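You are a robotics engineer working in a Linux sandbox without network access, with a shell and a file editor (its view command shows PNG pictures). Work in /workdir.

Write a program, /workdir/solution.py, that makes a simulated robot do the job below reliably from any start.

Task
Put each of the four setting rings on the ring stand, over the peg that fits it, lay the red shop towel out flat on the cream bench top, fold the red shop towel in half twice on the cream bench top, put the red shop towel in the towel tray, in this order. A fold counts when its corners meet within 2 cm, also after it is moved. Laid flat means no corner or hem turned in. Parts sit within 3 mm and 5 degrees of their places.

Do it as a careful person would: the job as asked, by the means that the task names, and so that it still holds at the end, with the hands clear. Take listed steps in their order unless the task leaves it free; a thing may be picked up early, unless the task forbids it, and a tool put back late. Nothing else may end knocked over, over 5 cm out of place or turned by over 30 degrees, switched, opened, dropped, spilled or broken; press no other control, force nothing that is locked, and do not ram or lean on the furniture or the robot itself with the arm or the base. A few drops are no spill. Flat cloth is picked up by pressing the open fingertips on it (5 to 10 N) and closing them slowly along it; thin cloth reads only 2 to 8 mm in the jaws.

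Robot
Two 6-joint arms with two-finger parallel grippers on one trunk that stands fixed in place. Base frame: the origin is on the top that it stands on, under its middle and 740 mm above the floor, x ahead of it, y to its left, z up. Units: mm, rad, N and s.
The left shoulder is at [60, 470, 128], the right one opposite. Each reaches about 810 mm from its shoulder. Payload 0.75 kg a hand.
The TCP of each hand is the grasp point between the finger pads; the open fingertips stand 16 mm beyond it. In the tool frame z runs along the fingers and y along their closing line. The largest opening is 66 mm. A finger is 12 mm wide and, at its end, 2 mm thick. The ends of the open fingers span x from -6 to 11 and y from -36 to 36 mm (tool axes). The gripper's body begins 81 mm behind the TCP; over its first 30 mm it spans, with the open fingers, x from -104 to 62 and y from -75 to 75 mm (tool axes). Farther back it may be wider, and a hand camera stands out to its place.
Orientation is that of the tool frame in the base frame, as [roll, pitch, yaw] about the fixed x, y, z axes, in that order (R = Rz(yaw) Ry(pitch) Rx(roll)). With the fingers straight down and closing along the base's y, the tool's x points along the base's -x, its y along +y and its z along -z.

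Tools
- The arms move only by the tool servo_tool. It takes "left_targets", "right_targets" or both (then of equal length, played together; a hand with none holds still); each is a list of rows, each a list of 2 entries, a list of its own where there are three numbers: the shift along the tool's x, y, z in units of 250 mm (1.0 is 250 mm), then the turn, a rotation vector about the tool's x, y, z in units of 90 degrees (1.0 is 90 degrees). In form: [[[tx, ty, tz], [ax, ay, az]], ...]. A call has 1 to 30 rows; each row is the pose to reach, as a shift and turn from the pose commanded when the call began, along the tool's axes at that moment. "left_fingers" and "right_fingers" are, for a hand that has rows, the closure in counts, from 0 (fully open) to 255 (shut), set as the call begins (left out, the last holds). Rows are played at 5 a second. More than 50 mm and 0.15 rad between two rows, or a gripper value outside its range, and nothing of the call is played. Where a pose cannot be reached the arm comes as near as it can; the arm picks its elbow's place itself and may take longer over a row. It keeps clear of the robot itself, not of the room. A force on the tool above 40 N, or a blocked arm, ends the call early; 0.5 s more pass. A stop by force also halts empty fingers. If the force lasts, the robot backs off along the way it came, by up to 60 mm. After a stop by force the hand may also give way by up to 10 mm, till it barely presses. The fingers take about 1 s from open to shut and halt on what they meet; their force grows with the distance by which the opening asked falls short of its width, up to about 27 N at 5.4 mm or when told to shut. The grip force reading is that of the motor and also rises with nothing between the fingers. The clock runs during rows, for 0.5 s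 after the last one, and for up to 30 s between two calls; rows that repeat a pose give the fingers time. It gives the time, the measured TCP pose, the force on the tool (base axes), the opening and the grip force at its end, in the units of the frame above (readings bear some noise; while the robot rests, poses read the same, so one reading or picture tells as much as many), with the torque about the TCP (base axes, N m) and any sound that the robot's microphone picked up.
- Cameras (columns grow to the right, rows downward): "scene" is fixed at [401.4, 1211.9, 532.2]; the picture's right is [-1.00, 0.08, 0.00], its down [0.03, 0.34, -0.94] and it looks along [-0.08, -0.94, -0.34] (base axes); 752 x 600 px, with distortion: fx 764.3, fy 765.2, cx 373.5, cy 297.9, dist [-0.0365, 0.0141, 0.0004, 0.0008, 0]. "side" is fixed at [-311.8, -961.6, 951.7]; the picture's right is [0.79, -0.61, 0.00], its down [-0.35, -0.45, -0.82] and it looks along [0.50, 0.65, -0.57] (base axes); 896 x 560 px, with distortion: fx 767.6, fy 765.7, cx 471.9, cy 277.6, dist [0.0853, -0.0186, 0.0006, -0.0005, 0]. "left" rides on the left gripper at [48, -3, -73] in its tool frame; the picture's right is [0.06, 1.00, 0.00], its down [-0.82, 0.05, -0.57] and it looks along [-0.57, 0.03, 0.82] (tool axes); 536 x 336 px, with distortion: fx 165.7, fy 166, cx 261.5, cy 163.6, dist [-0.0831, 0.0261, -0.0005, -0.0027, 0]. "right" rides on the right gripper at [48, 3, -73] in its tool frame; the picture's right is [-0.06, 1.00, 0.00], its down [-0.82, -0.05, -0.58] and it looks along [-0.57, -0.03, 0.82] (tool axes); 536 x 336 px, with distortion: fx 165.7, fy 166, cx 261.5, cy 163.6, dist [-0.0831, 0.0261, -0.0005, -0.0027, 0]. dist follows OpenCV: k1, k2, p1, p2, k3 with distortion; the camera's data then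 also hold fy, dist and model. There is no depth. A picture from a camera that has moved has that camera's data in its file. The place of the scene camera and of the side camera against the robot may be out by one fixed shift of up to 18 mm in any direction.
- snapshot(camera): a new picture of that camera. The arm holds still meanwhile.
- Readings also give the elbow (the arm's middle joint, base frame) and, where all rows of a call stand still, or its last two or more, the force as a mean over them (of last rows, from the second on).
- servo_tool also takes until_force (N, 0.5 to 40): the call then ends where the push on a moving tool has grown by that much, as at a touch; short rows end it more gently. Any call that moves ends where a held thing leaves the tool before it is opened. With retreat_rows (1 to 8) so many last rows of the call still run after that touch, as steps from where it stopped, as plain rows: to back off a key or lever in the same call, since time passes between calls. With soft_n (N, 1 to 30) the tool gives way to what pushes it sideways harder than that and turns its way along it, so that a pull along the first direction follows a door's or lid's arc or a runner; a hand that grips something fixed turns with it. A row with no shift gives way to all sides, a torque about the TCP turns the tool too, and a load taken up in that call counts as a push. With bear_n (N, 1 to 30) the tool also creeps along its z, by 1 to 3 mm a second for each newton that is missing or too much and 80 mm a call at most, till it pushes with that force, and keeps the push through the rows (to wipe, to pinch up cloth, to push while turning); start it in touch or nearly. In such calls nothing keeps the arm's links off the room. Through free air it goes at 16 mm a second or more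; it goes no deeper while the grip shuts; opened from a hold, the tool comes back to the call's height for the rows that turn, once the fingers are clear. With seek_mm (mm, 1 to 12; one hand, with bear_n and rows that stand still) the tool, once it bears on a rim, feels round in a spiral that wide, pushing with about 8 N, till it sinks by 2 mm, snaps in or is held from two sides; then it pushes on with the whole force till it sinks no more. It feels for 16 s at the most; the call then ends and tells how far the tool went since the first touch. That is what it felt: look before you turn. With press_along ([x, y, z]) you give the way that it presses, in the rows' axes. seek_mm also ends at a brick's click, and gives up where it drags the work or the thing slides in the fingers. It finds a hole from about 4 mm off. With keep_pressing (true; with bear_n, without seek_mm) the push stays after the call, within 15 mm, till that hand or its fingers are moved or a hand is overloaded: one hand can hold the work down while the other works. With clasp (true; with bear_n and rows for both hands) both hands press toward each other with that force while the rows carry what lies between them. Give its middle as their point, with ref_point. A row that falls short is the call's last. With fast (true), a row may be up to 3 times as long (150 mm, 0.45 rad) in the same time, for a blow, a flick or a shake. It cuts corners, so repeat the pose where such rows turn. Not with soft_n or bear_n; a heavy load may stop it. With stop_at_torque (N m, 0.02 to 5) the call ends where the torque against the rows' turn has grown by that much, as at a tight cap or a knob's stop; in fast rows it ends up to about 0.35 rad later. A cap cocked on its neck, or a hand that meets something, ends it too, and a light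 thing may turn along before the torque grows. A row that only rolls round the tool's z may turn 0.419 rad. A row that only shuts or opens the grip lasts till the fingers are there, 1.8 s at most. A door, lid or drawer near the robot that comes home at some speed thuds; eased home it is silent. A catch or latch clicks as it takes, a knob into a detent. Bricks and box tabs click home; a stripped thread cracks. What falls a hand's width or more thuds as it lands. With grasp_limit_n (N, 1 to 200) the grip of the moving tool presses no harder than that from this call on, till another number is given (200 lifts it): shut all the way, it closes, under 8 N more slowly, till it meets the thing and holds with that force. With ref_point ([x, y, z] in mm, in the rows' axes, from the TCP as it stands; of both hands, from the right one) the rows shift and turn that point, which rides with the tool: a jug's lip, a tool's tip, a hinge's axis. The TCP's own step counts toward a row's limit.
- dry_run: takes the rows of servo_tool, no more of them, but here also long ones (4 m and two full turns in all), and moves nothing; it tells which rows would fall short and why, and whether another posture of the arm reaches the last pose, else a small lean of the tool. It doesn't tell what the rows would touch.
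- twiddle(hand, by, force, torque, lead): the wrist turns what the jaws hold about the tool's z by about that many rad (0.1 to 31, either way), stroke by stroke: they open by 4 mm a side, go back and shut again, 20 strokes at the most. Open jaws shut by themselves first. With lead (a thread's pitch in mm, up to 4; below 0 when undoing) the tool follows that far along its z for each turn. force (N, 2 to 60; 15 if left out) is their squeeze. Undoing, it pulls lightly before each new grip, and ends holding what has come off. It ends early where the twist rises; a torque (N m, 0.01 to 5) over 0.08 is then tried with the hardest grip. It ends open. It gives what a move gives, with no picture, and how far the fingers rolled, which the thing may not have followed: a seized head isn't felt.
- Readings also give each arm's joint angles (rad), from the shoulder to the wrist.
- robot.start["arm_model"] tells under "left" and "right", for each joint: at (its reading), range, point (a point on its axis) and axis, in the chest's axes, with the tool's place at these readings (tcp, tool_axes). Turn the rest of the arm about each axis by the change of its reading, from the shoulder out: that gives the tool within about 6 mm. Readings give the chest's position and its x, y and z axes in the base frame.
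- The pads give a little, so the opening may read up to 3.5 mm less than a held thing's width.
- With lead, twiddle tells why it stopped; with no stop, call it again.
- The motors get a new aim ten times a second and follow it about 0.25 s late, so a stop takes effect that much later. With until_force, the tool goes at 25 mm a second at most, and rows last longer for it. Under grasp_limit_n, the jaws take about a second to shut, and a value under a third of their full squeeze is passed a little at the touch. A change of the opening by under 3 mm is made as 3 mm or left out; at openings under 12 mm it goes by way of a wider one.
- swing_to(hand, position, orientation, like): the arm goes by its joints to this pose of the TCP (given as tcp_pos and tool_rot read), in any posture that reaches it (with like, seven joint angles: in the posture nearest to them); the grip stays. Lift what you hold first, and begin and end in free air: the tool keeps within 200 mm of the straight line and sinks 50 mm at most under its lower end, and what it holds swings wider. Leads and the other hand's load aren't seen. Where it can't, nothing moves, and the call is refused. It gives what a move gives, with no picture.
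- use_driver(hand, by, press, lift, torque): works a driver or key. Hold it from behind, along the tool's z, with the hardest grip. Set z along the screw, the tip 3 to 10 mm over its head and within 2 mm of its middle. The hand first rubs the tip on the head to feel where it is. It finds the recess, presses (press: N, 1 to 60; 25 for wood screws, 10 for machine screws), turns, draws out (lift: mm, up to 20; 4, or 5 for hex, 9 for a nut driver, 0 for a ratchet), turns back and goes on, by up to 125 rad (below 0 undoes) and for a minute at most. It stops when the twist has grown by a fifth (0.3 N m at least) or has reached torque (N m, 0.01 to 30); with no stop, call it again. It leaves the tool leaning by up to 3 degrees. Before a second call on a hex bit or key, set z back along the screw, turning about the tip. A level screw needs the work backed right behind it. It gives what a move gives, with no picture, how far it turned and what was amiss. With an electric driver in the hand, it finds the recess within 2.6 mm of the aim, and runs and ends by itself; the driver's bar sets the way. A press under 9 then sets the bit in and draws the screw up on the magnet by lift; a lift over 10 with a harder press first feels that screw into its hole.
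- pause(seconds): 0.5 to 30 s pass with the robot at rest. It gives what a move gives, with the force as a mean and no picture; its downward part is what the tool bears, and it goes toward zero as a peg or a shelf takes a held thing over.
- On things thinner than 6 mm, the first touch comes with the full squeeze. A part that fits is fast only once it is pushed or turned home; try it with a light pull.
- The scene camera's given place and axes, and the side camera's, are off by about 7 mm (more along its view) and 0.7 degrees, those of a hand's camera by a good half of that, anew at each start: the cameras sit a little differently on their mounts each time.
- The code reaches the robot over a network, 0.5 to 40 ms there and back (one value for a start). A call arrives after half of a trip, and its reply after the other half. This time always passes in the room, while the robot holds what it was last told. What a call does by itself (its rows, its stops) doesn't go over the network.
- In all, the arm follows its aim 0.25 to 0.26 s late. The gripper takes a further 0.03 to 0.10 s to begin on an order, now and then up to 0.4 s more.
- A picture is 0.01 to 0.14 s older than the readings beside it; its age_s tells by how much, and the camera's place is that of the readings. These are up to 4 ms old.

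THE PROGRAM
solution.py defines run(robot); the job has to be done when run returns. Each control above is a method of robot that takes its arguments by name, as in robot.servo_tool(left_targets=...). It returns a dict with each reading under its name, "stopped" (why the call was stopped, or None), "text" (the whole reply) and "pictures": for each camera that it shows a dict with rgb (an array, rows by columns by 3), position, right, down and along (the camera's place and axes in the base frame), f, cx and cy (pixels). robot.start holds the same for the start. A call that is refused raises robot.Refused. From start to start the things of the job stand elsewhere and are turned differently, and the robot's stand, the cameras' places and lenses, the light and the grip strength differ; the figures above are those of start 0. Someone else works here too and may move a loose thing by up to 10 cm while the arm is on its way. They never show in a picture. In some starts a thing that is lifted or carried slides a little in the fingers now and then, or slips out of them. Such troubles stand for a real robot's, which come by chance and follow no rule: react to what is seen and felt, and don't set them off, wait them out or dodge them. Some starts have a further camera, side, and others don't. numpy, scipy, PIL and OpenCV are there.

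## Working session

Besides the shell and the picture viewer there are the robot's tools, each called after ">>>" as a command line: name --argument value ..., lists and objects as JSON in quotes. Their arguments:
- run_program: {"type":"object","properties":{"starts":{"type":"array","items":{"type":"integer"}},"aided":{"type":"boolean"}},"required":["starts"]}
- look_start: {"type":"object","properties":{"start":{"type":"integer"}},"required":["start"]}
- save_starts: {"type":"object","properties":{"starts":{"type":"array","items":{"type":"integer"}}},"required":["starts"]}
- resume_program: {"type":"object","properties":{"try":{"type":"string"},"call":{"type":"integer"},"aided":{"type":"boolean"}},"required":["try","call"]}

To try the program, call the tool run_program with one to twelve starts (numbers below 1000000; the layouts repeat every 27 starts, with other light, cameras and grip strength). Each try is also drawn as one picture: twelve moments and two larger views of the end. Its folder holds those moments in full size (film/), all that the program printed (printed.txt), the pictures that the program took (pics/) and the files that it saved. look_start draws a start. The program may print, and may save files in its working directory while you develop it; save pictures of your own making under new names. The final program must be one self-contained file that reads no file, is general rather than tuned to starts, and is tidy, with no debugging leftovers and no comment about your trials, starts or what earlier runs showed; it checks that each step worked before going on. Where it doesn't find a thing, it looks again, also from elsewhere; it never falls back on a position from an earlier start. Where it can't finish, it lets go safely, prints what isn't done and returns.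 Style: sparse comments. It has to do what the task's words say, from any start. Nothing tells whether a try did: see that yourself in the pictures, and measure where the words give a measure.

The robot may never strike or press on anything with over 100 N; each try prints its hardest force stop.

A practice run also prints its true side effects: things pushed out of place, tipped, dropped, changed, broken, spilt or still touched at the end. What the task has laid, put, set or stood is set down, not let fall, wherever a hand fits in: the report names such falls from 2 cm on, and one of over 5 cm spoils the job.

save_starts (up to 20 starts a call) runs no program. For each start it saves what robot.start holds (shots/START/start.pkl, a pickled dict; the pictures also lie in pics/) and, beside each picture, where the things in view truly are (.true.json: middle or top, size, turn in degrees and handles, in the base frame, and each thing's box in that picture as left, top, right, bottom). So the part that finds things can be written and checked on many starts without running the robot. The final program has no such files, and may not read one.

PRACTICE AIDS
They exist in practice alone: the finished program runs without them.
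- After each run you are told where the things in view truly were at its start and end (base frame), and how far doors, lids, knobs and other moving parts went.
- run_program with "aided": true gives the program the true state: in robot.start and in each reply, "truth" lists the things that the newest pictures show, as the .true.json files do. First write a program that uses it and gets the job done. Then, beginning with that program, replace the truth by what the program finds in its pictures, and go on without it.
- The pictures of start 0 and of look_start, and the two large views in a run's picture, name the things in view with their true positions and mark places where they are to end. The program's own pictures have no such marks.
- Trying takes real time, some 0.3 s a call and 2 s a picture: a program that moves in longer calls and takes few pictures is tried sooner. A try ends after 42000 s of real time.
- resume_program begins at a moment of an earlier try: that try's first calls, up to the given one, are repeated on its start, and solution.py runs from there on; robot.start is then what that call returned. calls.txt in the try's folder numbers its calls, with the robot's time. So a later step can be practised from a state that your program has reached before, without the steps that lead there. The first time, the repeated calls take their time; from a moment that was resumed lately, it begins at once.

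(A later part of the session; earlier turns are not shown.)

View /tmp/m.png

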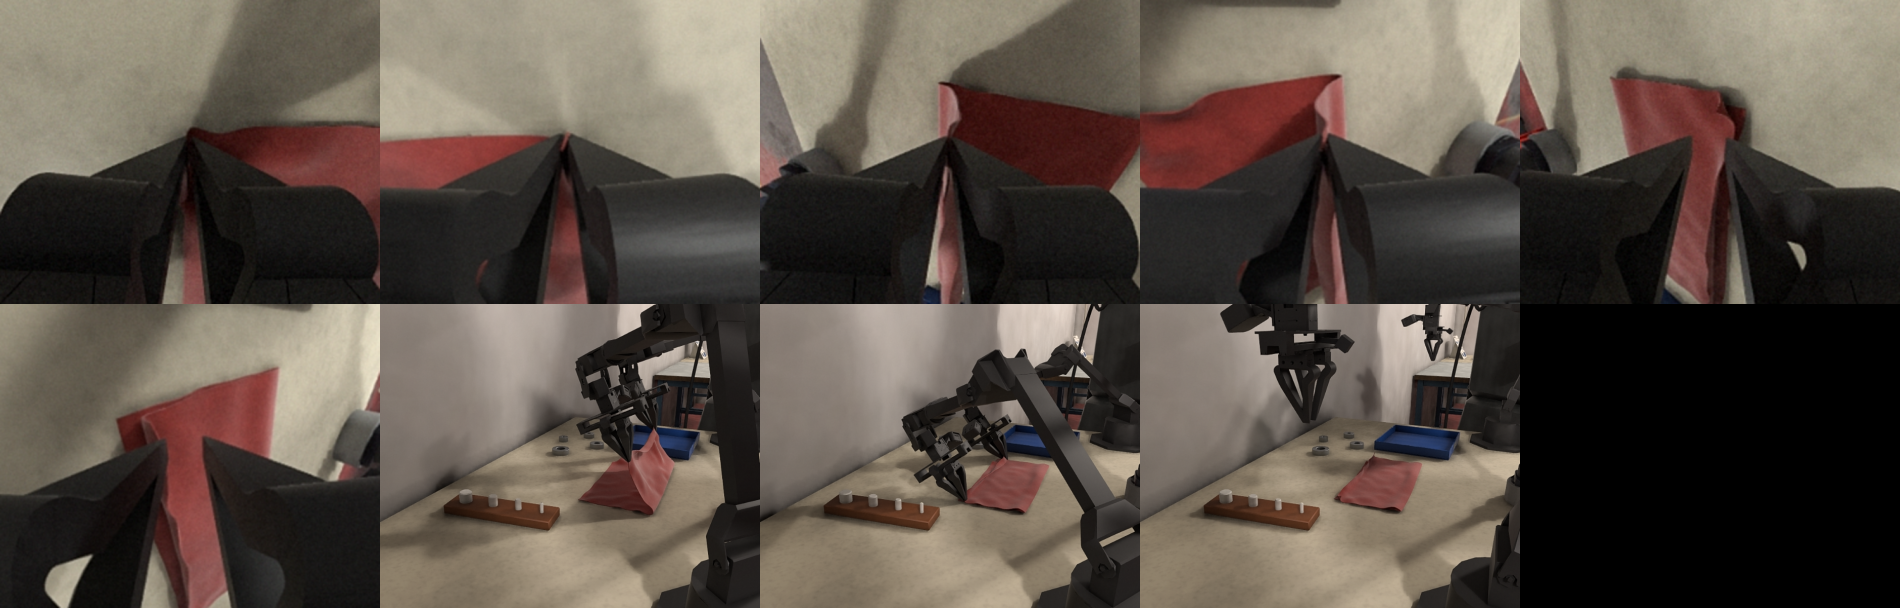

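```bash
cd /workdir && ls && wc -l src/* dev/*.py && cat src/a_core.py
```

```text
dev
pics
runs
shots
solution.py
src
start0
   513 src/a_core.py
   116 src/b_calib.py
   317 src/c_scene.py
   280 src/d_rings.py
    12 dev/build.py
    45 dev/dbg.py
    38 dev/fit.py
    27 dev/fit2.py
    26 dev/lay.py
    13 dev/layouts.py
    51 dev/lib.py
    11 dev/mont.py
    35 dev/off.py
    21 dev/play.py
    33 dev/play2.py
    93 dev/sfm.py
  1228 dev/sol.py
    11 dev/t1.py
    14 dev/t10.py
    15 dev/t11.py
    12 dev/t2.py
    14 dev/t3.py
    21 dev/t4.py
    25 dev/t5.py
    41 dev/t6.py
    30 dev/t7.py
    12 dev/t8.py
    10 dev/t9.py
    29 dev/vis.py
     7 dev/x_c1.py
    19 dev/x_c10.py
    25 dev/x_c11.py
     8 dev/x_c12.py
    11 dev/x_c2.py
    10 dev/x_c3.py
     8 dev/x_c4.py
    17 dev/x_c5.py
    17 dev/x_c6.py
     7 dev/x_c7.py
    17 dev/x_c8.py
    21 dev/x_c9.py
    16 dev/x_cal.py
    18 dev/x_f1.py
    13 dev/x_r1.py
     9 dev/x_set.py
    85 dev/xlib.py
  3401 total
"""Rings onto their pegs, then spread, fold and stow the shop towel."""
import itertools

import cv2
import numpy as np
from scipy.optimize import least_squares
from scipy.spatial.transform import Rotation

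cv2.setNumThreads(1)

HANDS = ("left", "right")
JOINTS = [0, 1, 3, 4, 5, 6]
UP = np.array([0.0, 0.0, 1.0])
OPEN = 66.0
TIP = 16.0
CLEAR = 125.0


class Trouble(Exception):
    """A step did not work out."""


class Lost(Trouble):
    """A thing is not where it was."""


# ---------------------------------------------------------------- geometry

def rot(v):
    return cv2.Rodrigues(np.asarray(v, float))[0]


def rot_y(a):
    c, s = np.cos(a), np.sin(a)
    return np.array([[c, 0, s], [0, 1, 0], [-s, 0, c]])


def rot_z(a):
    c, s = np.cos(a), np.sin(a)
    return np.array([[c, -s, 0], [s, c, 0], [0, 0, 1]])


def turn_of(R):
    return Rotation.from_matrix(R).as_rotvec()


def pose(p, R):
    T = np.eye(4)
    T[:3, :3], T[:3, 3] = R, p
    return T


def invert(T):
    return pose(-T[:3, :3].T @ T[:3, 3], T[:3, :3].T)


def carry(T, points):
    return np.asarray(points, float) @ T[:3, :3].T + T[:3, 3]


def shifted(T, d):
    return pose(T[:3, 3] + d, T[:3, :3])


def blend(A, B, t):
    R = A[:3, :3] @ rot(t * turn_of(A[:3, :3].T @ B[:3, :3]))
    return pose(A[:3, 3] + t * (B[:3, 3] - A[:3, 3]), R)


def gap(A, B):
    """Distance and angle between two poses."""
    c = (np.sum(A[:3, :3] * B[:3, :3]) - 1) / 2
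    return norm(A[:3, 3] - B[:3, 3]), np.arccos(np.clip(c, -1, 1))


def norm(v):
    return np.linalg.norm(v, axis=-1)


def unit(v):
    v = np.asarray(v, float)
    return v / np.maximum(norm(v), 1e-9)[..., None]


def way(a):
    return np.stack([np.cos(a), np.sin(a)], -1)


def bearing(v):
    return np.arctan2(v[..., 1], v[..., 0])


def wrap(a):
    return (a + np.pi) % (2 * np.pi) - np.pi


def across(v):
    return np.stack([-v[..., 1], v[..., 0]], -1)


def at(xy, z):
    xy = np.asarray(xy, float)[..., :2]
    return np.concatenate([xy, np.broadcast_to(z, xy.shape[:-1])[..., None]], -1)


def frame(place):
    """The pose of a thing that stands at (x, y, turn)."""
    return pose(at(place, 0.0), rot_z(place[2]))


def compass(n):
    return way(np.arange(n) * 2 * np.pi / n)


def attitude(heading, lean=0.0, toward=None):
    """Fingers down, camera facing `heading`, fingers leaning by `lean` to `toward`."""
    toward = heading if toward is None else toward
    return rot_z(toward) @ rot_y(-lean) @ rot_z(heading - toward) @ np.diag([-1.0, 1.0, -1.0])


# ---------------------------------------------------------------- arms

class Arm:
    """Kinematics of one arm, its calibration and what it was last told."""

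    def __init__(self, name, start):
        model = start["arm_model"][name]
        points = np.array(model["point"])[JOINTS]
        q = np.array(model["at"])[JOINTS]
        self.name = name
        self.limits = np.array(model["range"])[JOINTS]
        self.sign = np.sign(model["axis"][0][2])
        self.shoulder = points[1] + start["chest position"]
        self.upper = (rot_z(self.sign * q[0]) @ rot_y(q[1])).T @ (points[2] - points[1]) * [1, 0, 1]
        self.fore = norm(points[4] - points[2])
        self.hand = norm(np.array(model["tcp"]) - points[4])
        self.rest = pose(self.shoulder * [1, 1, 0] + [260, 0, 280], attitude(0.0))
        self.offset = np.zeros(6)
        self.mount_given = None
        self.mount_error = np.eye(4)
        self.read(start)
        self.forget_command()

    def read(self, reply):
        R = Rotation.from_euler("xyz", reply[self.name + "_tool_rot"]).as_matrix()
        self.reading = pose(reply[self.name + "_tcp_pos"], R)
        self.q = self.joints(self.reading)
        self.force = np.array(reply.get(self.name + "_mean force", reply[self.name + "_contact_force"]))
        self.width = reply[self.name + "_gripper_width"]

    def forget_command(self):
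        self.command = self.q - (self.play(self.q, 1) + self.play(self.q, -1)) / 2
        self.in_step = False

    def tool(self, q):
        base = rot_z(self.sign * q[0])
        elbow = base @ rot_y(q[1] + q[2])
        R = elbow @ rot_z(self.sign * q[3]) @ rot_y(q[4]) @ rot_z(self.sign * q[5])
        p = self.shoulder + base @ rot_y(q[1]) @ self.upper + elbow[:, 2] * self.fore + R[:, 2] * self.hand
        return pose(p, R)

    def joints(self, T):
        w = T[:3, 3] - self.hand * T[:3, 2] - self.shoulder
        a, b, d = norm(self.upper), self.fore, norm(w)
        crank = np.arctan2(self.upper[0], self.upper[2])
        bend = np.arccos(np.clip((d * d - a * a - b * b) / (2 * a * b), -1, 1))
        slope = np.arctan2(np.hypot(w[0], w[1]), w[2]) - np.arctan2(b * np.sin(bend), a + b * np.cos(bend))
        swing = np.arctan2(w[1], w[0])
        R = (rot_z(swing) @ rot_y(slope + bend)).T @ T[:3, :3]
        roll, pitch = np.arctan2(R[1, 2], R[0, 2]), np.arccos(np.clip(R[2, 2], -1, 1))
        spin = np.arctan2(R[2, 1], -R[2, 0])
        return np.array([self.sign * swing, slope - crank, bend + crank, self.sign * roll, pitch, self.sign * spin])

    def stretch(self, T):
        return norm(T[:3, 3] - self.hand * T[:3, 2] - self.shoulder)

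    def reaches(self, T, stretch=586.0):
        if not 170 < self.stretch(T) < stretch:
            return False
        q = self.joints(T)
        inside = np.all(q > self.limits[:, 0] + 0.1) and np.all(q < self.limits[:, 1] - [0.1, 0.05, 0.1, 0.1, 0.1, 0.15])
        return bool(inside and q[4] > 0.15 and abs(q[3]) < 1.9)

    def play(self, q, direction):
        """How far each joint stays off its command after moving that way."""
        out = norm((rot_y(q[1]) @ self.upper + rot_y(q[1] + q[2])[:, 2] * self.fore)[:1])
        rising = np.array([-3.0, 2.0, -1.0, -3.0, -4.0, -4.0])
        falling = np.array([3.0, 0.085 * out, 16.0, 3.0, 4.0, 4.0])
        return np.where(np.asarray(direction) > 0, rising, falling) / 1000

    @property
    def true(self):
        return self.tool(self.q + self.offset)

    @property
    def mount(self):
        return self.mount_given @ self.mount_error

    def outward(self, p):
        return bearing(np.asarray(p, float)[:2] - self.shoulder[:2])

    def span(self, p):
        return norm(np.asarray(p, float)[..., :2] - self.shoulder[:2])


class Rig:
    """Moves and pictures, all in calibrated poses."""

    def __init__(self, robot):
        self.robot = robot
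        self.arms = {h: Arm(h, robot.start) for h in HANDS}
        self.stopped = None
        for h, arm in self.arms.items():
            arm.mount_given = invert(arm.reading) @ View(robot.start["pictures"][h]).T

    def call(self, tool, **arguments):
        reply = getattr(self.robot, tool)(**arguments)
        for arm in self.arms.values():
            arm.read(reply)
        self.stopped = reply["stopped"]
        return reply

    def pause(self, seconds=0.5):
        self.call("pause", seconds=seconds)

    def look(self, hand):
        view = View(self.robot.snapshot(camera=hand)["pictures"][hand])
        view.arm = arm = self.arms[hand]
        view.q = arm.joints(view.T @ invert(arm.mount_given))
        view.width = arm.width
        view.place()
        dbg_view(view)  #DBG
        return view

    def send(self, paths, widths=None, **options):
        """Play joint commands as rows."""
        rows = max(len(p) for p in paths.values())
        paths = {h: list(p) + [p[-1]] * (rows - len(p)) for h, p in paths.items()}
        for first in range(0, rows, 30):
            arguments = dict(options)
            for h, path in paths.items():
                arm = self.arms[h]
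                back = invert(arm.tool(arm.command))
                steps = [back @ arm.tool(q) for q in path[first:first + 30]]
                arguments[h + "_targets"] = [
                    [(D[:3, 3] / 250).tolist(), (turn_of(D[:3, :3]) / (np.pi / 2)).tolist()] for D in steps]
                if widths and h in widths:
                    arguments[h + "_fingers"] = int(round(255 * (1 - np.clip(widths[h] / OPEN, 0, 1))))
            self.call("servo_tool", **arguments)
            for h, path in paths.items():
                self.arms[h].command = path[first:first + 30][-1]
                if self.stopped or "bear_n" in options:
                    self.arms[h].forget_command()
            if self.stopped:
                raise Trouble(self.stopped)

    def follow(self, paths, rest=1, **options):
        """Follow true joint paths, leading each joint by its play."""
        commands = {}
        for h, path in paths.items():
            arm = self.arms[h]
            last, lag, commands[h] = arm.q, arm.q - arm.command, []
            for q in path:
                q = q - arm.offset
                step = q - last
                room = np.minimum(4 * np.abs(step), 0.02)
                lag = lag + np.clip(arm.play(q, step) - lag, -room, room)
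                commands[h].append(q - lag)
                last = q
            commands[h] += commands[h][-1:] * rest
        self.send(self.within_row_limits(commands), **options)

    def within_row_limits(self, commands):
        rows = max(len(p) for p in commands.values())
        paths = {h: [self.arms[h].command] + p + p[-1:] * (rows - len(p)) for h, p in commands.items()}
        out = {h: [] for h in paths}
        for k in range(rows):
            gaps = [gap(self.arms[h].tool(p[k]), self.arms[h].tool(p[k + 1])) for h, p in paths.items()]
            n = int(max(max(d / 47, a / 0.14) for d, a in gaps)) + 1
            for h, p in paths.items():
                out[h] += [p[k] + (p[k + 1] - p[k]) * (i + 1) / n for i in range(n)]
        return out

    def move(self, goals, step=30.0, **options):
        """Straight moves through one pose or a list of poses a hand, the hands in time."""
        goals = {h: [self.arms[h].true] + (g if isinstance(g, list) else [g]) for h, g in goals.items()}
        paths = {h: [] for h in goals}
        for k in range(len(next(iter(goals.values()))) - 1):
            gaps = [gap(g[k], g[k + 1]) for g in goals.values()]
            n = int(max(max(d / step, a / 0.11) for d, a in gaps)) + 1
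            for h, g in goals.items():
                paths[h] += [self.arms[h].joints(blend(g[k], g[k + 1], (i + 1) / n)) for i in range(n)]
        self.follow(paths, **options)

    def travel(self, goals, floor=0.0, step=42.0, **options):
        """Go by the joints, rising to `floor` first and coming down from it last."""
        routes = {}
        for h, goal in goals.items():
            arm = self.arms[h]
            routes[h] = [arm.true, self.raised(arm, arm.true, floor), self.raised(arm, goal, floor), goal]
        if not all(self.arms[h].in_step for h in goals):
            self.move({h: r[1] for h, r in routes.items()})
            for h in goals:
                self.get_in_step(h)
                routes[h][0] = routes[h][1] = self.arms[h].true
        paths = {h: [] for h in goals}
        for k in range(3):
            ends = {h: [self.arms[h].joints(T) for T in r[k:k + 2]] for h, r in routes.items()}
            size = max(max(gap(r[k], r[k + 1])[0] / step, np.abs(ends[h][1] - ends[h][0]).max() / 0.125)
                       for h, r in routes.items())
            n = int(np.ceil(size - 0.05))
            for h, (a, b) in ends.items():
                for i in range(n):
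                    t = (i + 1) / n
                    on_line = self.arms[h].joints(blend(routes[h][k], routes[h][k + 1], t))
                    paths[h].append(a + (b - a) * t if k == 1 else on_line)
        if not next(iter(paths.values())):
            paths = {h: [self.arms[h].joints(goal)] for h, goal in goals.items()}
        self.follow(paths, **options)

    @staticmethod
    def raised(arm, T, z):
        """The pose lifted to height z, drawn toward the shoulder as far as reach demands."""
        if T[2, 3] >= z:
            return T
        T = pose(at(T[:3, 3], z), T[:3, :3])
        for _ in range(40):
            if arm.stretch(T) < 598:
                break
            T = shifted(T, -5 * at(way(arm.outward(T[:3, 3])), 0))
        return T

    def get_in_step(self, hand, goal=None):
        """Rows count from the commanded pose, which only an absolute move makes known."""
        arm = self.arms[hand]
        if goal is None and arm.in_step:
            return
        q = arm.command
        if goal is not None:
            q = arm.joints(goal) - arm.offset
            q = q - arm.play(q, q - arm.q)
        T = arm.tool(q)
        try:
            self.call("swing_to", hand=hand, position=T[:3, 3].tolist(), like=np.insert(q, 2, 0.0).tolist(),
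                      orientation=Rotation.from_matrix(T[:3, :3]).as_euler("xyz").tolist())
        except self.robot.Refused:
            dbg('swing refused')  #DBG
            return None if goal is None else self.move({hand: goal}, step=10)
        arm.command, arm.in_step = q, True
        if self.stopped:
            arm.forget_command()
            raise Trouble(self.stopped)

    def creep(self, hand, goals):
        """Go through close-set poses one call each, learning the joints' play on the way."""
        arm, joint, extra = self.arms[hand], np.arange(6), np.zeros((2, 6))
        for goal in goals:
            q = arm.joints(goal) - arm.offset
            step = q - arm.q
            moving, side = np.abs(step) * [450, 450, 380, 200, 200, 60] > 0.25, (step > 0).astype(int)
            lag, expected = arm.q - arm.command, arm.play(q, step)
            command = np.where(moving, q - expected - extra[side, joint], arm.command)
            n = int(gap(arm.true, goal)[0] / 6) + 1
            first = arm.command + np.where(moving, lag - expected - extra[side, joint], 0) * 0.7
            rows = [first + (command - first) * (k + 1) / n for k in range(n)]
            self.send(self.within_row_limits({hand: rows + rows[-1:]}))
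            extra[side, joint] = np.where(moving, arm.q - arm.command - expected, extra[side, joint])
            dbg('    creep', arm.true[:3, 3] - goal[:3, 3], np.degrees(gap(arm.true, goal)[1]), 'F', arm.force)  #DBG

    def grip(self, widths, rows=5, **options):
        self.send({h: [self.arms[h].command] * rows for h in widths}, widths, **options)

    def press(self, hand, force, wiggle=0.0):
        """Bear straight down, circling a little if asked."""
        arm = self.arms[hand]
        T, t = arm.tool(arm.command), np.linspace(0, 1, 19 if wiggle else 4)
        circle = at(way(5 * np.pi * t) * wiggle * np.minimum(1, 3 * np.minimum(t, 1 - t))[:, None], 0)
        self.send({hand: [arm.joints(shifted(T, d)) for d in circle]}, bear_n=force, press_along=(-T[2, :3]).tolist())

    def make_room(self, hand):
        """Send the other arm to its resting place."""
        for h, arm in self.arms.items():
            if h != hand and gap(arm.true, arm.rest)[0] > 40:
                self.travel({h: arm.rest}, floor=CLEAR, rest=0)


# ---------------------------------------------------------------- pictures

class View:
    """One picture with its camera."""

    def __init__(self, picture):
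        self.rgb = np.ascontiguousarray(picture["rgb"])
        self.K = np.array([[picture["f"], 0, picture["cx"]],
                           [0, picture.get("fy", picture["f"]), picture["cy"]], [0, 0, 1.0]])
        self.dist = np.array(picture.get("dist", np.zeros(5)), float)
        u, _, v = np.linalg.svd(np.array([picture["right"], picture["down"], picture["along"]], float).T)
        self.T = pose(picture["position"], u @ v)
        self.arm = self.q = self.width = self.tool = self.bench = None

    def place(self):
        self.tool = self.arm.tool(self.q + self.arm.offset)
        self.T = self.tool @ self.arm.mount

    @property
    def eye(self):
        return self.T[:3, 3]

    def project(self, points):
        c = (np.asarray(points, np.float32) - self.eye.astype(np.float32)) @ self.T[:3, :3].astype(np.float32)
        z = np.maximum(c[..., 2], 1e-3)
        x, y = c[..., 0] / z, c[..., 1] / z
        lost = (x * x + y * y > 6) | (z < 1)
        x, y = np.where(lost, 0, x), np.where(lost, 0, y)
        r = x * x + y * y
        k1, k2, p1, p2, k3 = self.dist.tolist()
        g = 1 + r * (k1 + r * (k2 + r * k3))
        u = (x * g + 2 * p1 * x * y + p2 * (r + 2 * x * x)) * float(self.K[0, 0]) + float(self.K[0, 2])
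        v = (y * g + p1 * (r + 2 * y * y) + 2 * p2 * x * y) * float(self.K[1, 1]) + float(self.K[1, 2])
        return np.stack([np.where(lost, -999, u), np.where(lost, -999, v)], -1)

    def rays(self, pixels):
        pixels = np.asarray(pixels, float)
        n = cv2.undistortPointsIter(pixels.reshape(-1, 1, 2), self.K, self.dist, None, None, (3, 20, 1e-6))
        return at(n.reshape(pixels.shape), 1.0) @ self.T[:3, :3].T

    def hit(self, pixels, z=0.0):
        d = self.rays(pixels)
        return self.eye + d * ((z - self.eye[2]) / np.minimum(d[..., 2], -1e-3))[..., None]

    def sample(self, image, points, outside=0):
        uv = self.project(points)
        flat = uv if uv.ndim == 3 else uv.reshape(1, -1, 2)
        out = cv2.remap(image, flat, None, cv2.INTER_LINEAR, borderValue=(outside,) * 4)
        return out.reshape(uv.shape[:-1] + image.shape[2:])

    def grain(self, points):
        """Size on the bench of one pixel, in mm."""
        depth = np.abs((points - self.eye) @ self.T[:3, 2])
        return depth / self.K[0, 0] * np.sqrt(depth / self.eye[2])

    def tones(self, blur=0.7):
        """Log brightness, redness and blueness against the bench's own colour."""
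        log = np.log(cv2.GaussianBlur(self.rgb.astype(np.float32), (0, 0), blur) + 6)
        tone = np.stack([log.mean(2), log[..., 0] - log[..., 1], log[..., 2] - log[..., 1]], -1)
        if self.bench is None:
            t = tone[::4, ::4].reshape(-1, 3)
            h, w = tone.shape[:2]
            p = self.hit(np.stack(np.meshgrid(np.arange(0, w, 4), np.arange(0, h, 4)), -1).reshape(-1, 2))
            pale = (np.abs(t[:, 1]) < 0.25) & (np.abs(t[:, 2] + 0.15) < 0.35) & (t[:, 0] > np.log(60))
            near = pale & (p[:, 0] > 0) & (p[:, 0] < 660) & (np.abs(p[:, 1]) < 530)
            chosen = t[near] if near.sum() > 100 else t[pale] if pale.any() else t
            self.bench = np.median(chosen, 0)
        return tone - self.bench

    def unhidden(self, blur=0.7):
        """The tones, unknown where the robot hides the scene."""
        tone = self.tones(blur)
        light, red, blue = np.moveaxis(self.tones(1.3), -1, 0)
        dark = (np.abs(red) < 0.2) & (np.abs(blue) < 0.35) & ((light < -1.25) | (light < -0.6) & (blue > 0.045))
        labels = cv2.connectedComponents(dark.astype(np.uint8))[1]
        rim = np.unique(np.r_[labels[0], labels[-1], labels[:, 0], labels[:, -1]])
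        tone[grow(grow(np.isin(labels, rim[rim > 0]), 6), -3)] = np.nan
        return tone

    def cover(self, points):
        """Mask of the hull of some points in the picture."""
        hull = cv2.convexHull(np.round(self.project(points)).astype(np.int32).reshape(-1, 2))
        return cv2.fillConvexPoly(np.zeros(self.rgb.shape[:2], np.uint8), hull, 1) > 0


class Grid:
    """A regular raster over the bench; rows run along x and columns along y."""

    def __init__(self, low, high, cell):
        self.low, self.cell = np.array(low, float), cell
        axes = [np.arange(a, b, cell, dtype=np.float32) for a, b in zip(low, high)]
        self.xy = np.stack(np.meshgrid(*axes, indexing="ij"), -1)
        self.shape = self.xy.shape[:2]

    def points(self, z=0.0):
        return at(self.xy, z).astype(np.float32)

    def place(self, index):
        return self.low + np.asarray(index, float) * self.cell

    def value(self, image, xy, outside=0):
        index = ((np.asarray(xy)[..., 1::-1] - self.low[::-1]) / self.cell).astype(np.float32)
        flat = index if index.ndim == 3 else index.reshape(1, -1, 2)
        out = cv2.remap(np.asarray(image, np.float32), flat, None, cv2.INTER_LINEAR, borderValue=(outside,) * 4)
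        return out.reshape(index.shape[:-1] + image.shape[2:])

    def polygon(self, corners):
        mask = np.zeros(self.shape, np.uint8)
        index = (np.asarray(corners)[:, 1::-1] - self.low[::-1]) / self.cell
        return cv2.fillPoly(mask, [np.round(index * 16).astype(np.int32)], 1, shift=4) > 0


def blur(image, sigma):
    return cv2.GaussianBlur(np.asarray(image, np.float32), (0, 0), sigma)


def grow(mask, radius):
    """Dilate, or erode for a negative radius."""
    disc = cv2.getStructuringElement(cv2.MORPH_ELLIPSE, (2 * abs(radius) + 1,) * 2)
    return (cv2.dilate if radius > 0 else cv2.erode)(mask.astype(np.uint8), disc) > 0


def largest(mask):
    n, labels, stats, _ = cv2.connectedComponentsWithStats(mask.astype(np.uint8))
    return labels == 1 + np.argmax(stats[1:, cv2.CC_STAT_AREA]) if n > 1 else mask
```

```bash
cd /workdir && cat dev/xlib.py dev/x_f1.py dev/dbg.py dev/go.sh dev/see.sh dev/build.py
```

```text
def tell(rig,h,what):
    a=rig.arms[h]; t=towel()
    dbg(what,h,'tcp',a.true[:3,3],'w',a.width,'F',a.force,'ff',STATE['last'].get(h+'_finger_force'),'stop',rig.stopped)
def tw():
    t=towel(); dbg('towel',np.array(t['own_corners']).astype(int).tolist(),'open',t['lies_open'],'top',t['top_z']); return np.array(t['own_corners'])
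def pinch0(rig,h,p,heading,opening=40,depth=12,lean=0.0,toward=None,limit=None):
    a=rig.arms[h]; R=attitude(heading,lean,toward)
    tip=lambda z: pose(at(p,z)-R[:,2]*TIP,R)
    rig.travel({h:tip(60)},floor=130,widths={h:opening}); rig.move({h:tip(10)},step=15); tell(rig,h,'above')
    rig.move({h:tip(-depth)},step=6,rest=2); tell(rig,h,'pressed')
    rig.grip({h:0},rows=8); tell(rig,h,'shut')
def pinch(rig,h,p,heading,opening=40,force=7,lean=0.0,toward=None,text=False,**kw):
    a=rig.arms[h]; R=attitude(heading,lean,toward)
    tip=lambda z: pose(at(p,z)-R[:,2]*TIP,R)
    rig.travel({h:tip(60)},floor=130,widths={h:opening}); rig.move({h:tip(8)},step=15)
    rig.grip({h:opening},rows=6,bear_n=force); tell(rig,h,'pressed')
    if text: dbg(STATE['last']['text'])
    rig.grip({h:0},rows=7,bear_n=force,**kw); tell(rig,h,'shut')
    if text: dbg(STATE['last']['text'])
    a.forget_command()
def near_heading(a,p,hd): return a.outward(p)+wrap(2*(hd-a.outward(p)))/2
def topview(rig,h,c,name,z=300):
    a=rig.arms[h]; o=a.outward(c); V=[]
    for d in (-100,60):
        rig.travel({h:pose(at(np.array(c[:2])+d*way(o),z),attitude(o,0.15))},widths={h:66}); V.append(rig.look(h))
    G=Grid(np.array(c[:2])-260,np.array(c[:2])+260,1.2); acc=0; wt=1e-9
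    for v in V:
        t=v.tones(); ok=grow((t[...,0]>-1.0)|(t[...,1]>0.4),-3).astype(np.float32)
        w=v.sample(ok,G.points(2))/v.grain(G.points())**6
        acc=acc+v.sample(v.rgb,G.points(2))*w[...,None]; wt=wt+w
    im=np.ascontiguousarray((acc/wt[...,None]).astype(np.uint8))
    for k,q in enumerate(tw()): cv2.putText(im,str(k),tuple(((q[1::-1]-G.low[::-1])/G.cell).astype(int).tolist()),0,.4,(0,255,0),1)
    show(name,im[::-1,::-1])
def lean_for(a,p,heading,least=0.0):
    for l in np.arange(least,1.3,0.05):
        R=attitude(heading,l,a.outward(p)); T=pose(np.array(p,float)-R[:,2]*TIP,R)
        if a.reaches(T,575): return T
    dbg('NO REACH',a.name,p,heading); return T
def pinch2(rig,P,heading,opening=40,force=7):
    A=rig.arms; T={h:lean_for(A[h],at(P[h],0),heading[h]) for h in P}
    rig.travel({h:shifted(T[h],[0,0,60]) for h in P},floor=110,widths={h:opening for h in P}); rig.move({h:shifted(T[h],[0,0,8]) for h in P},step=15)
    rig.grip({h:opening for h in P},rows=6,bear_n=force)
    for h in P: tell(rig,h,'pressed')
    rig.grip({h:0 for h in P},rows=7,bear_n=force)
    for h in P: tell(rig,h,'shut'); A[h].forget_command()
def rest_pose(a): return pose(a.shoulder*[1,1,0]+[260,0,280],attitude(0.0))
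def two(rig,way_,head,**kw):
    G={h:[] for h in HANDS}
    for x,y,z,d in way_:
        for h,s in zip(HANDS,(1,-1)): G[h].append(lean_for(rig.arms[h],[x,y+s*d/2,z],head[h]))
    return rig.move(G,**kw)
def close_up(rig,h,p,heading,name,dist=60,lean=0.0):
    a=rig.arms[h]; R=attitude(heading,lean)
    T=pose(at(p,0)-R[:,2]*(dist+TIP)+R[:,0]*-15,R)
    rig.travel({h:T},floor=70,widths={h:66}); v=rig.look(h)
    show(name,cv2.resize(v.rgb[0:230,146:376],None,fx=2,fy=2,interpolation=cv2.INTER_CUBIC))
def resume(robot,path):
    rig,extra=restore(robot,Rig,Arm,path)
    for a in rig.arms.values(): a.rest=rest_pose(a)
    return rig,extra
def tip_pose(a,p,heading,roll=0.0):
    for l in np.arange(0,1.0,0.03):
        R=attitude(heading,l,a.outward(p))@rot([roll,0,0]); T=pose(np.array(p,float)-R[:,2]*TIP,R)
        if a.reaches(T,582): return T
    dbg('NO REACH',a.name,p,heading); return T
def pinch3(rig,S,force=7,tilt=0.05):
    """S: hand -> (edge point, inward direction, inner, outer)"""
    T={};H={};W={};M={}
    for h,(e,n,inner,outer) in S.items():
        a=rig.arms[h]; M[h]=e+n*(inner-outer)/2; W[h]=inner+outer; H[h]=near_heading(a,e,bearing(across(n)))
        y=attitude(H[h])[:2,1]; T[h]=tip_pose(a,at(M[h],0),H[h],roll=-tilt*np.sign(y@n))
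    rig.travel({h:shifted(T[h],[0,0,55]) for h in S},floor=110,widths=W); rig.move({h:shifted(T[h],[0,0,20]) for h in S},step=15); rig.move({h:shifted(T[h],[0,0,8]) for h in S},step=6)
    rig.grip(W,rows=6,bear_n=force)
    for h in S: dbg('pressed',h,carry(rig.arms[h].true,[0,0,TIP])-at(M[h],0),rig.arms[h].force, 'tips z',carry(rig.arms[h].true,[[0,W[h]/2,TIP],[0,-W[h]/2,TIP]])[:,2],'y.n',T[h][:2,1]@S[h][1])
    rig.grip({h:0 for h in S},rows=6,bear_n=force)
    for h in S: dbg('shut',h,carry(rig.arms[h].true,[0,0,TIP])-at(M[h],0),'w',rig.arms[h].width)
    return M,H
def pics(rig,name,hands=HANDS):
    for h in hands: v=rig.look(h); show(name+h,cv2.resize(v.rgb[20:260,111:411],None,fx=2,fy=2,interpolation=cv2.INTER_CUBIC))
def tip_lean(a,p,heading,lean,toward):
    R=attitude(heading,lean,toward); T=pose(np.array(p,float)-R[:,2]*TIP,R)
    if not a.reaches(T,595): dbg('NO REACH',a.name,p,heading,a.stretch(T),a.joints(T))
    return T
def meet():
    C=tw(); dbg('meet 0-1',C[0]-C[1],'3-2',C[3]-C[2],'max all',max(norm(a-b) for a in C for b in C)); return C
def run(robot):
    rig,_=resume(robot,'013_start10/ck_181'); A=rig.arms
    snap('side'); C=tw()[:,:2]+[-1.5,1]; INNER=17; BACK=0.65
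    src={'left':C[3],'right':C[0]}; dst={'left':C[2],'right':C[1]}; u=np.array([1.0,0]); side={'left':np.array([0,-1.0]),'right':np.array([0,1.0])}
    S={h:(src[h]+side[h]*9,u,INNER,10) for h in HANDS}
    M,H=pinch3(rig,S); pics(rig,'a'); tw()
    for h in HANDS: rig.get_in_step(h,tip_pose(A[h],at(M[h]+u*4,15),H[h]))
    def arc(ts):
        G={h:[] for h in HANDS}
        for t in ts:
            for h in HANDS:
                a,b=M[h],dst[h]+side[h]*9-u*(INNER+3); r=norm(b-a)/2
                G[h].append(tip_lean(A[h],at(a+(b-a)*(1-np.cos(np.pi*t))/2,6+0.78*r*np.sin(np.pi*t)),H[h],BACK*min(1,max(0,2*t-0.5)),np.pi))
        return G
    rig.move(arc([0.15,0.26,0.37,0.48,0.6]),step=20); snap('scene'); C=tw()[:,:2]+[-1.5,1]; dst={'left':C[2],'right':C[1]}; pics(rig,'b')
    rig.move(arc([0.7,0.8,0.9,0.95]),step=16); rig.move(arc([1.0]),step=6); snap('scene'); meet(); checkpoint(rig)
    rig.grip({h:16 for h in HANDS}); snap('side'); meet(); rig.move({h:[shifted(A[h].true,[25,0,8]),shifted(A[h].true,[40,0,50])] for h in HANDS},step=10); pics(rig,'c')
    rig.travel({h:A[h].rest for h in HANDS},floor=CLEAR); snap('scene'); meet(); checkpoint(rig)
import sys, os, pickle, time, cv2, numpy as np
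np.set_printoptions(precision=2,suppress=True,linewidth=220)
STATE={'robot':None,'n':0,'truth':None,'t':0,'views':0}
def _f(a):
    if isinstance(a,(float,np.floating)): return '%.2f'%a
    return str(a)
def dbg(*a):
    with open('log.txt','a') as f: print('[%d %.0fs]'%(STATE['n'],STATE['t']),*[_f(x) for x in a],file=f)
def truth(name=None):
    T=STATE.setdefault('things',{})
    return T if name is None else T.get(name)
def _note(r):
    if 'time' in r: STATE['t']=r['time']
    for t in r.get('truth') or []:
        STATE.setdefault('things',{})[t['name']+('_top' if 'top' in t else '')]=t
class Spy:
    def __init__(s,robot): s.r=robot; s.start=robot.start; s.Refused=robot.Refused; _note(robot.start); STATE['robot']=s
    def __getattr__(s,n):
        def f(**k):
            r=getattr(s.r,n)(**k); STATE['n']+=1; _note(r); STATE['last']=r; return r
        return f
def dbg_view(v):
    v.call=STATE['n']; v.truth=dict(truth())
    d=dict(call=v.call,hand=v.arm.name,q=v.q,T=v.T,tool=v.tool,K=v.K,dist=v.dist,width=v.width,truth=v.truth,t=STATE['t'],png=cv2.imencode('.png',v.rgb[...,::-1])[1])
    with open('views.pkl','ab') as f: pickle.dump(d,f)
def save(name,obj): pickle.dump(obj,open(name+'.pkl','wb'))
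def show(name,img):
    img=np.asarray(img)
    if img.dtype!=np.uint8: img=np.clip(img*255,0,255).astype(np.uint8)
    cv2.imwrite('%04d_%s.png'%(STATE['n'],name),img[...,::-1] if img.ndim==3 else img)
def snap(*cams):
    for c in cams: STATE['robot'].snapshot(camera=c)
def checkpoint(rig,**extra):
    d=dict(arms={h:dict(a.__dict__) for h,a in rig.arms.items()},n=STATE['n'],things=STATE.get('things'),extra=extra)
    save('ck_%d'%STATE['n'],d); save('ck_last',d); dbg('checkpoint',STATE['n'])
def restore(robot,Rig,Arm,path):
    import glob
    d=pickle.load(open('/workdir/runs/'+path+'.pkl','rb'))
    STATE['things']=d['things'] or {}
    robot=Spy(robot); STATE['n']=d['n']
    rig=Rig.__new__(Rig); rig.robot=robot; rig.stopped=None; rig.arms={}
    for h,x in d['arms'].items(): a=Arm.__new__(Arm); a.__dict__.update(x); rig.arms[h]=a
    return rig,d['extra']
def towel():
    t=truth('red shop towel'); return {k:t[k] for k in t if k not in('name','box')}
#!/bin/bash
cd /workdir/dev; cat xlib.py $1 > /tmp/x.py; python3 build.py /tmp/x.py; cd /tmp; python3 -c "import sys; sys.path.insert(0,'/workdir'); import solution"
#!/bin/bash
# see.sh run cols width [cams]
cd /workdir/runs/$1; cut -c1-220 log.txt | grep -v '^left_\|^chest' | tail -${N:-40}; rm -f /tmp/m.png
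python3 /workdir/dev/mont.py /tmp/m.png $2 $3 $(ls [0-9]*.png 2>/dev/null) $(ls pics/*.png | grep -v '/000_' | grep -E "${4:-scene|side}")
import sys,glob,re
final='--final' in sys.argv
extra=[a for a in sys.argv[1:] if not a.startswith('--')]
src=''.join(open(f).read() for f in sorted(glob.glob('/workdir/src/[a-y]_*.py')))
if final:
    src=''.join(l for l in src.splitlines(True) if '#DBG' not in l)
    src=src.rstrip()+'\n'
else:
    src=src.replace('import itertools\n',"import sys; sys.path.insert(0,'/workdir/dev')\nfrom dbg import *\nimport itertools\n",1)
    open('/workdir/dev/sol.py','w').write(src)
    for e in extra: src+='\n'+open(e).read()
open('/workdir/solution.py','w').write(src)
```

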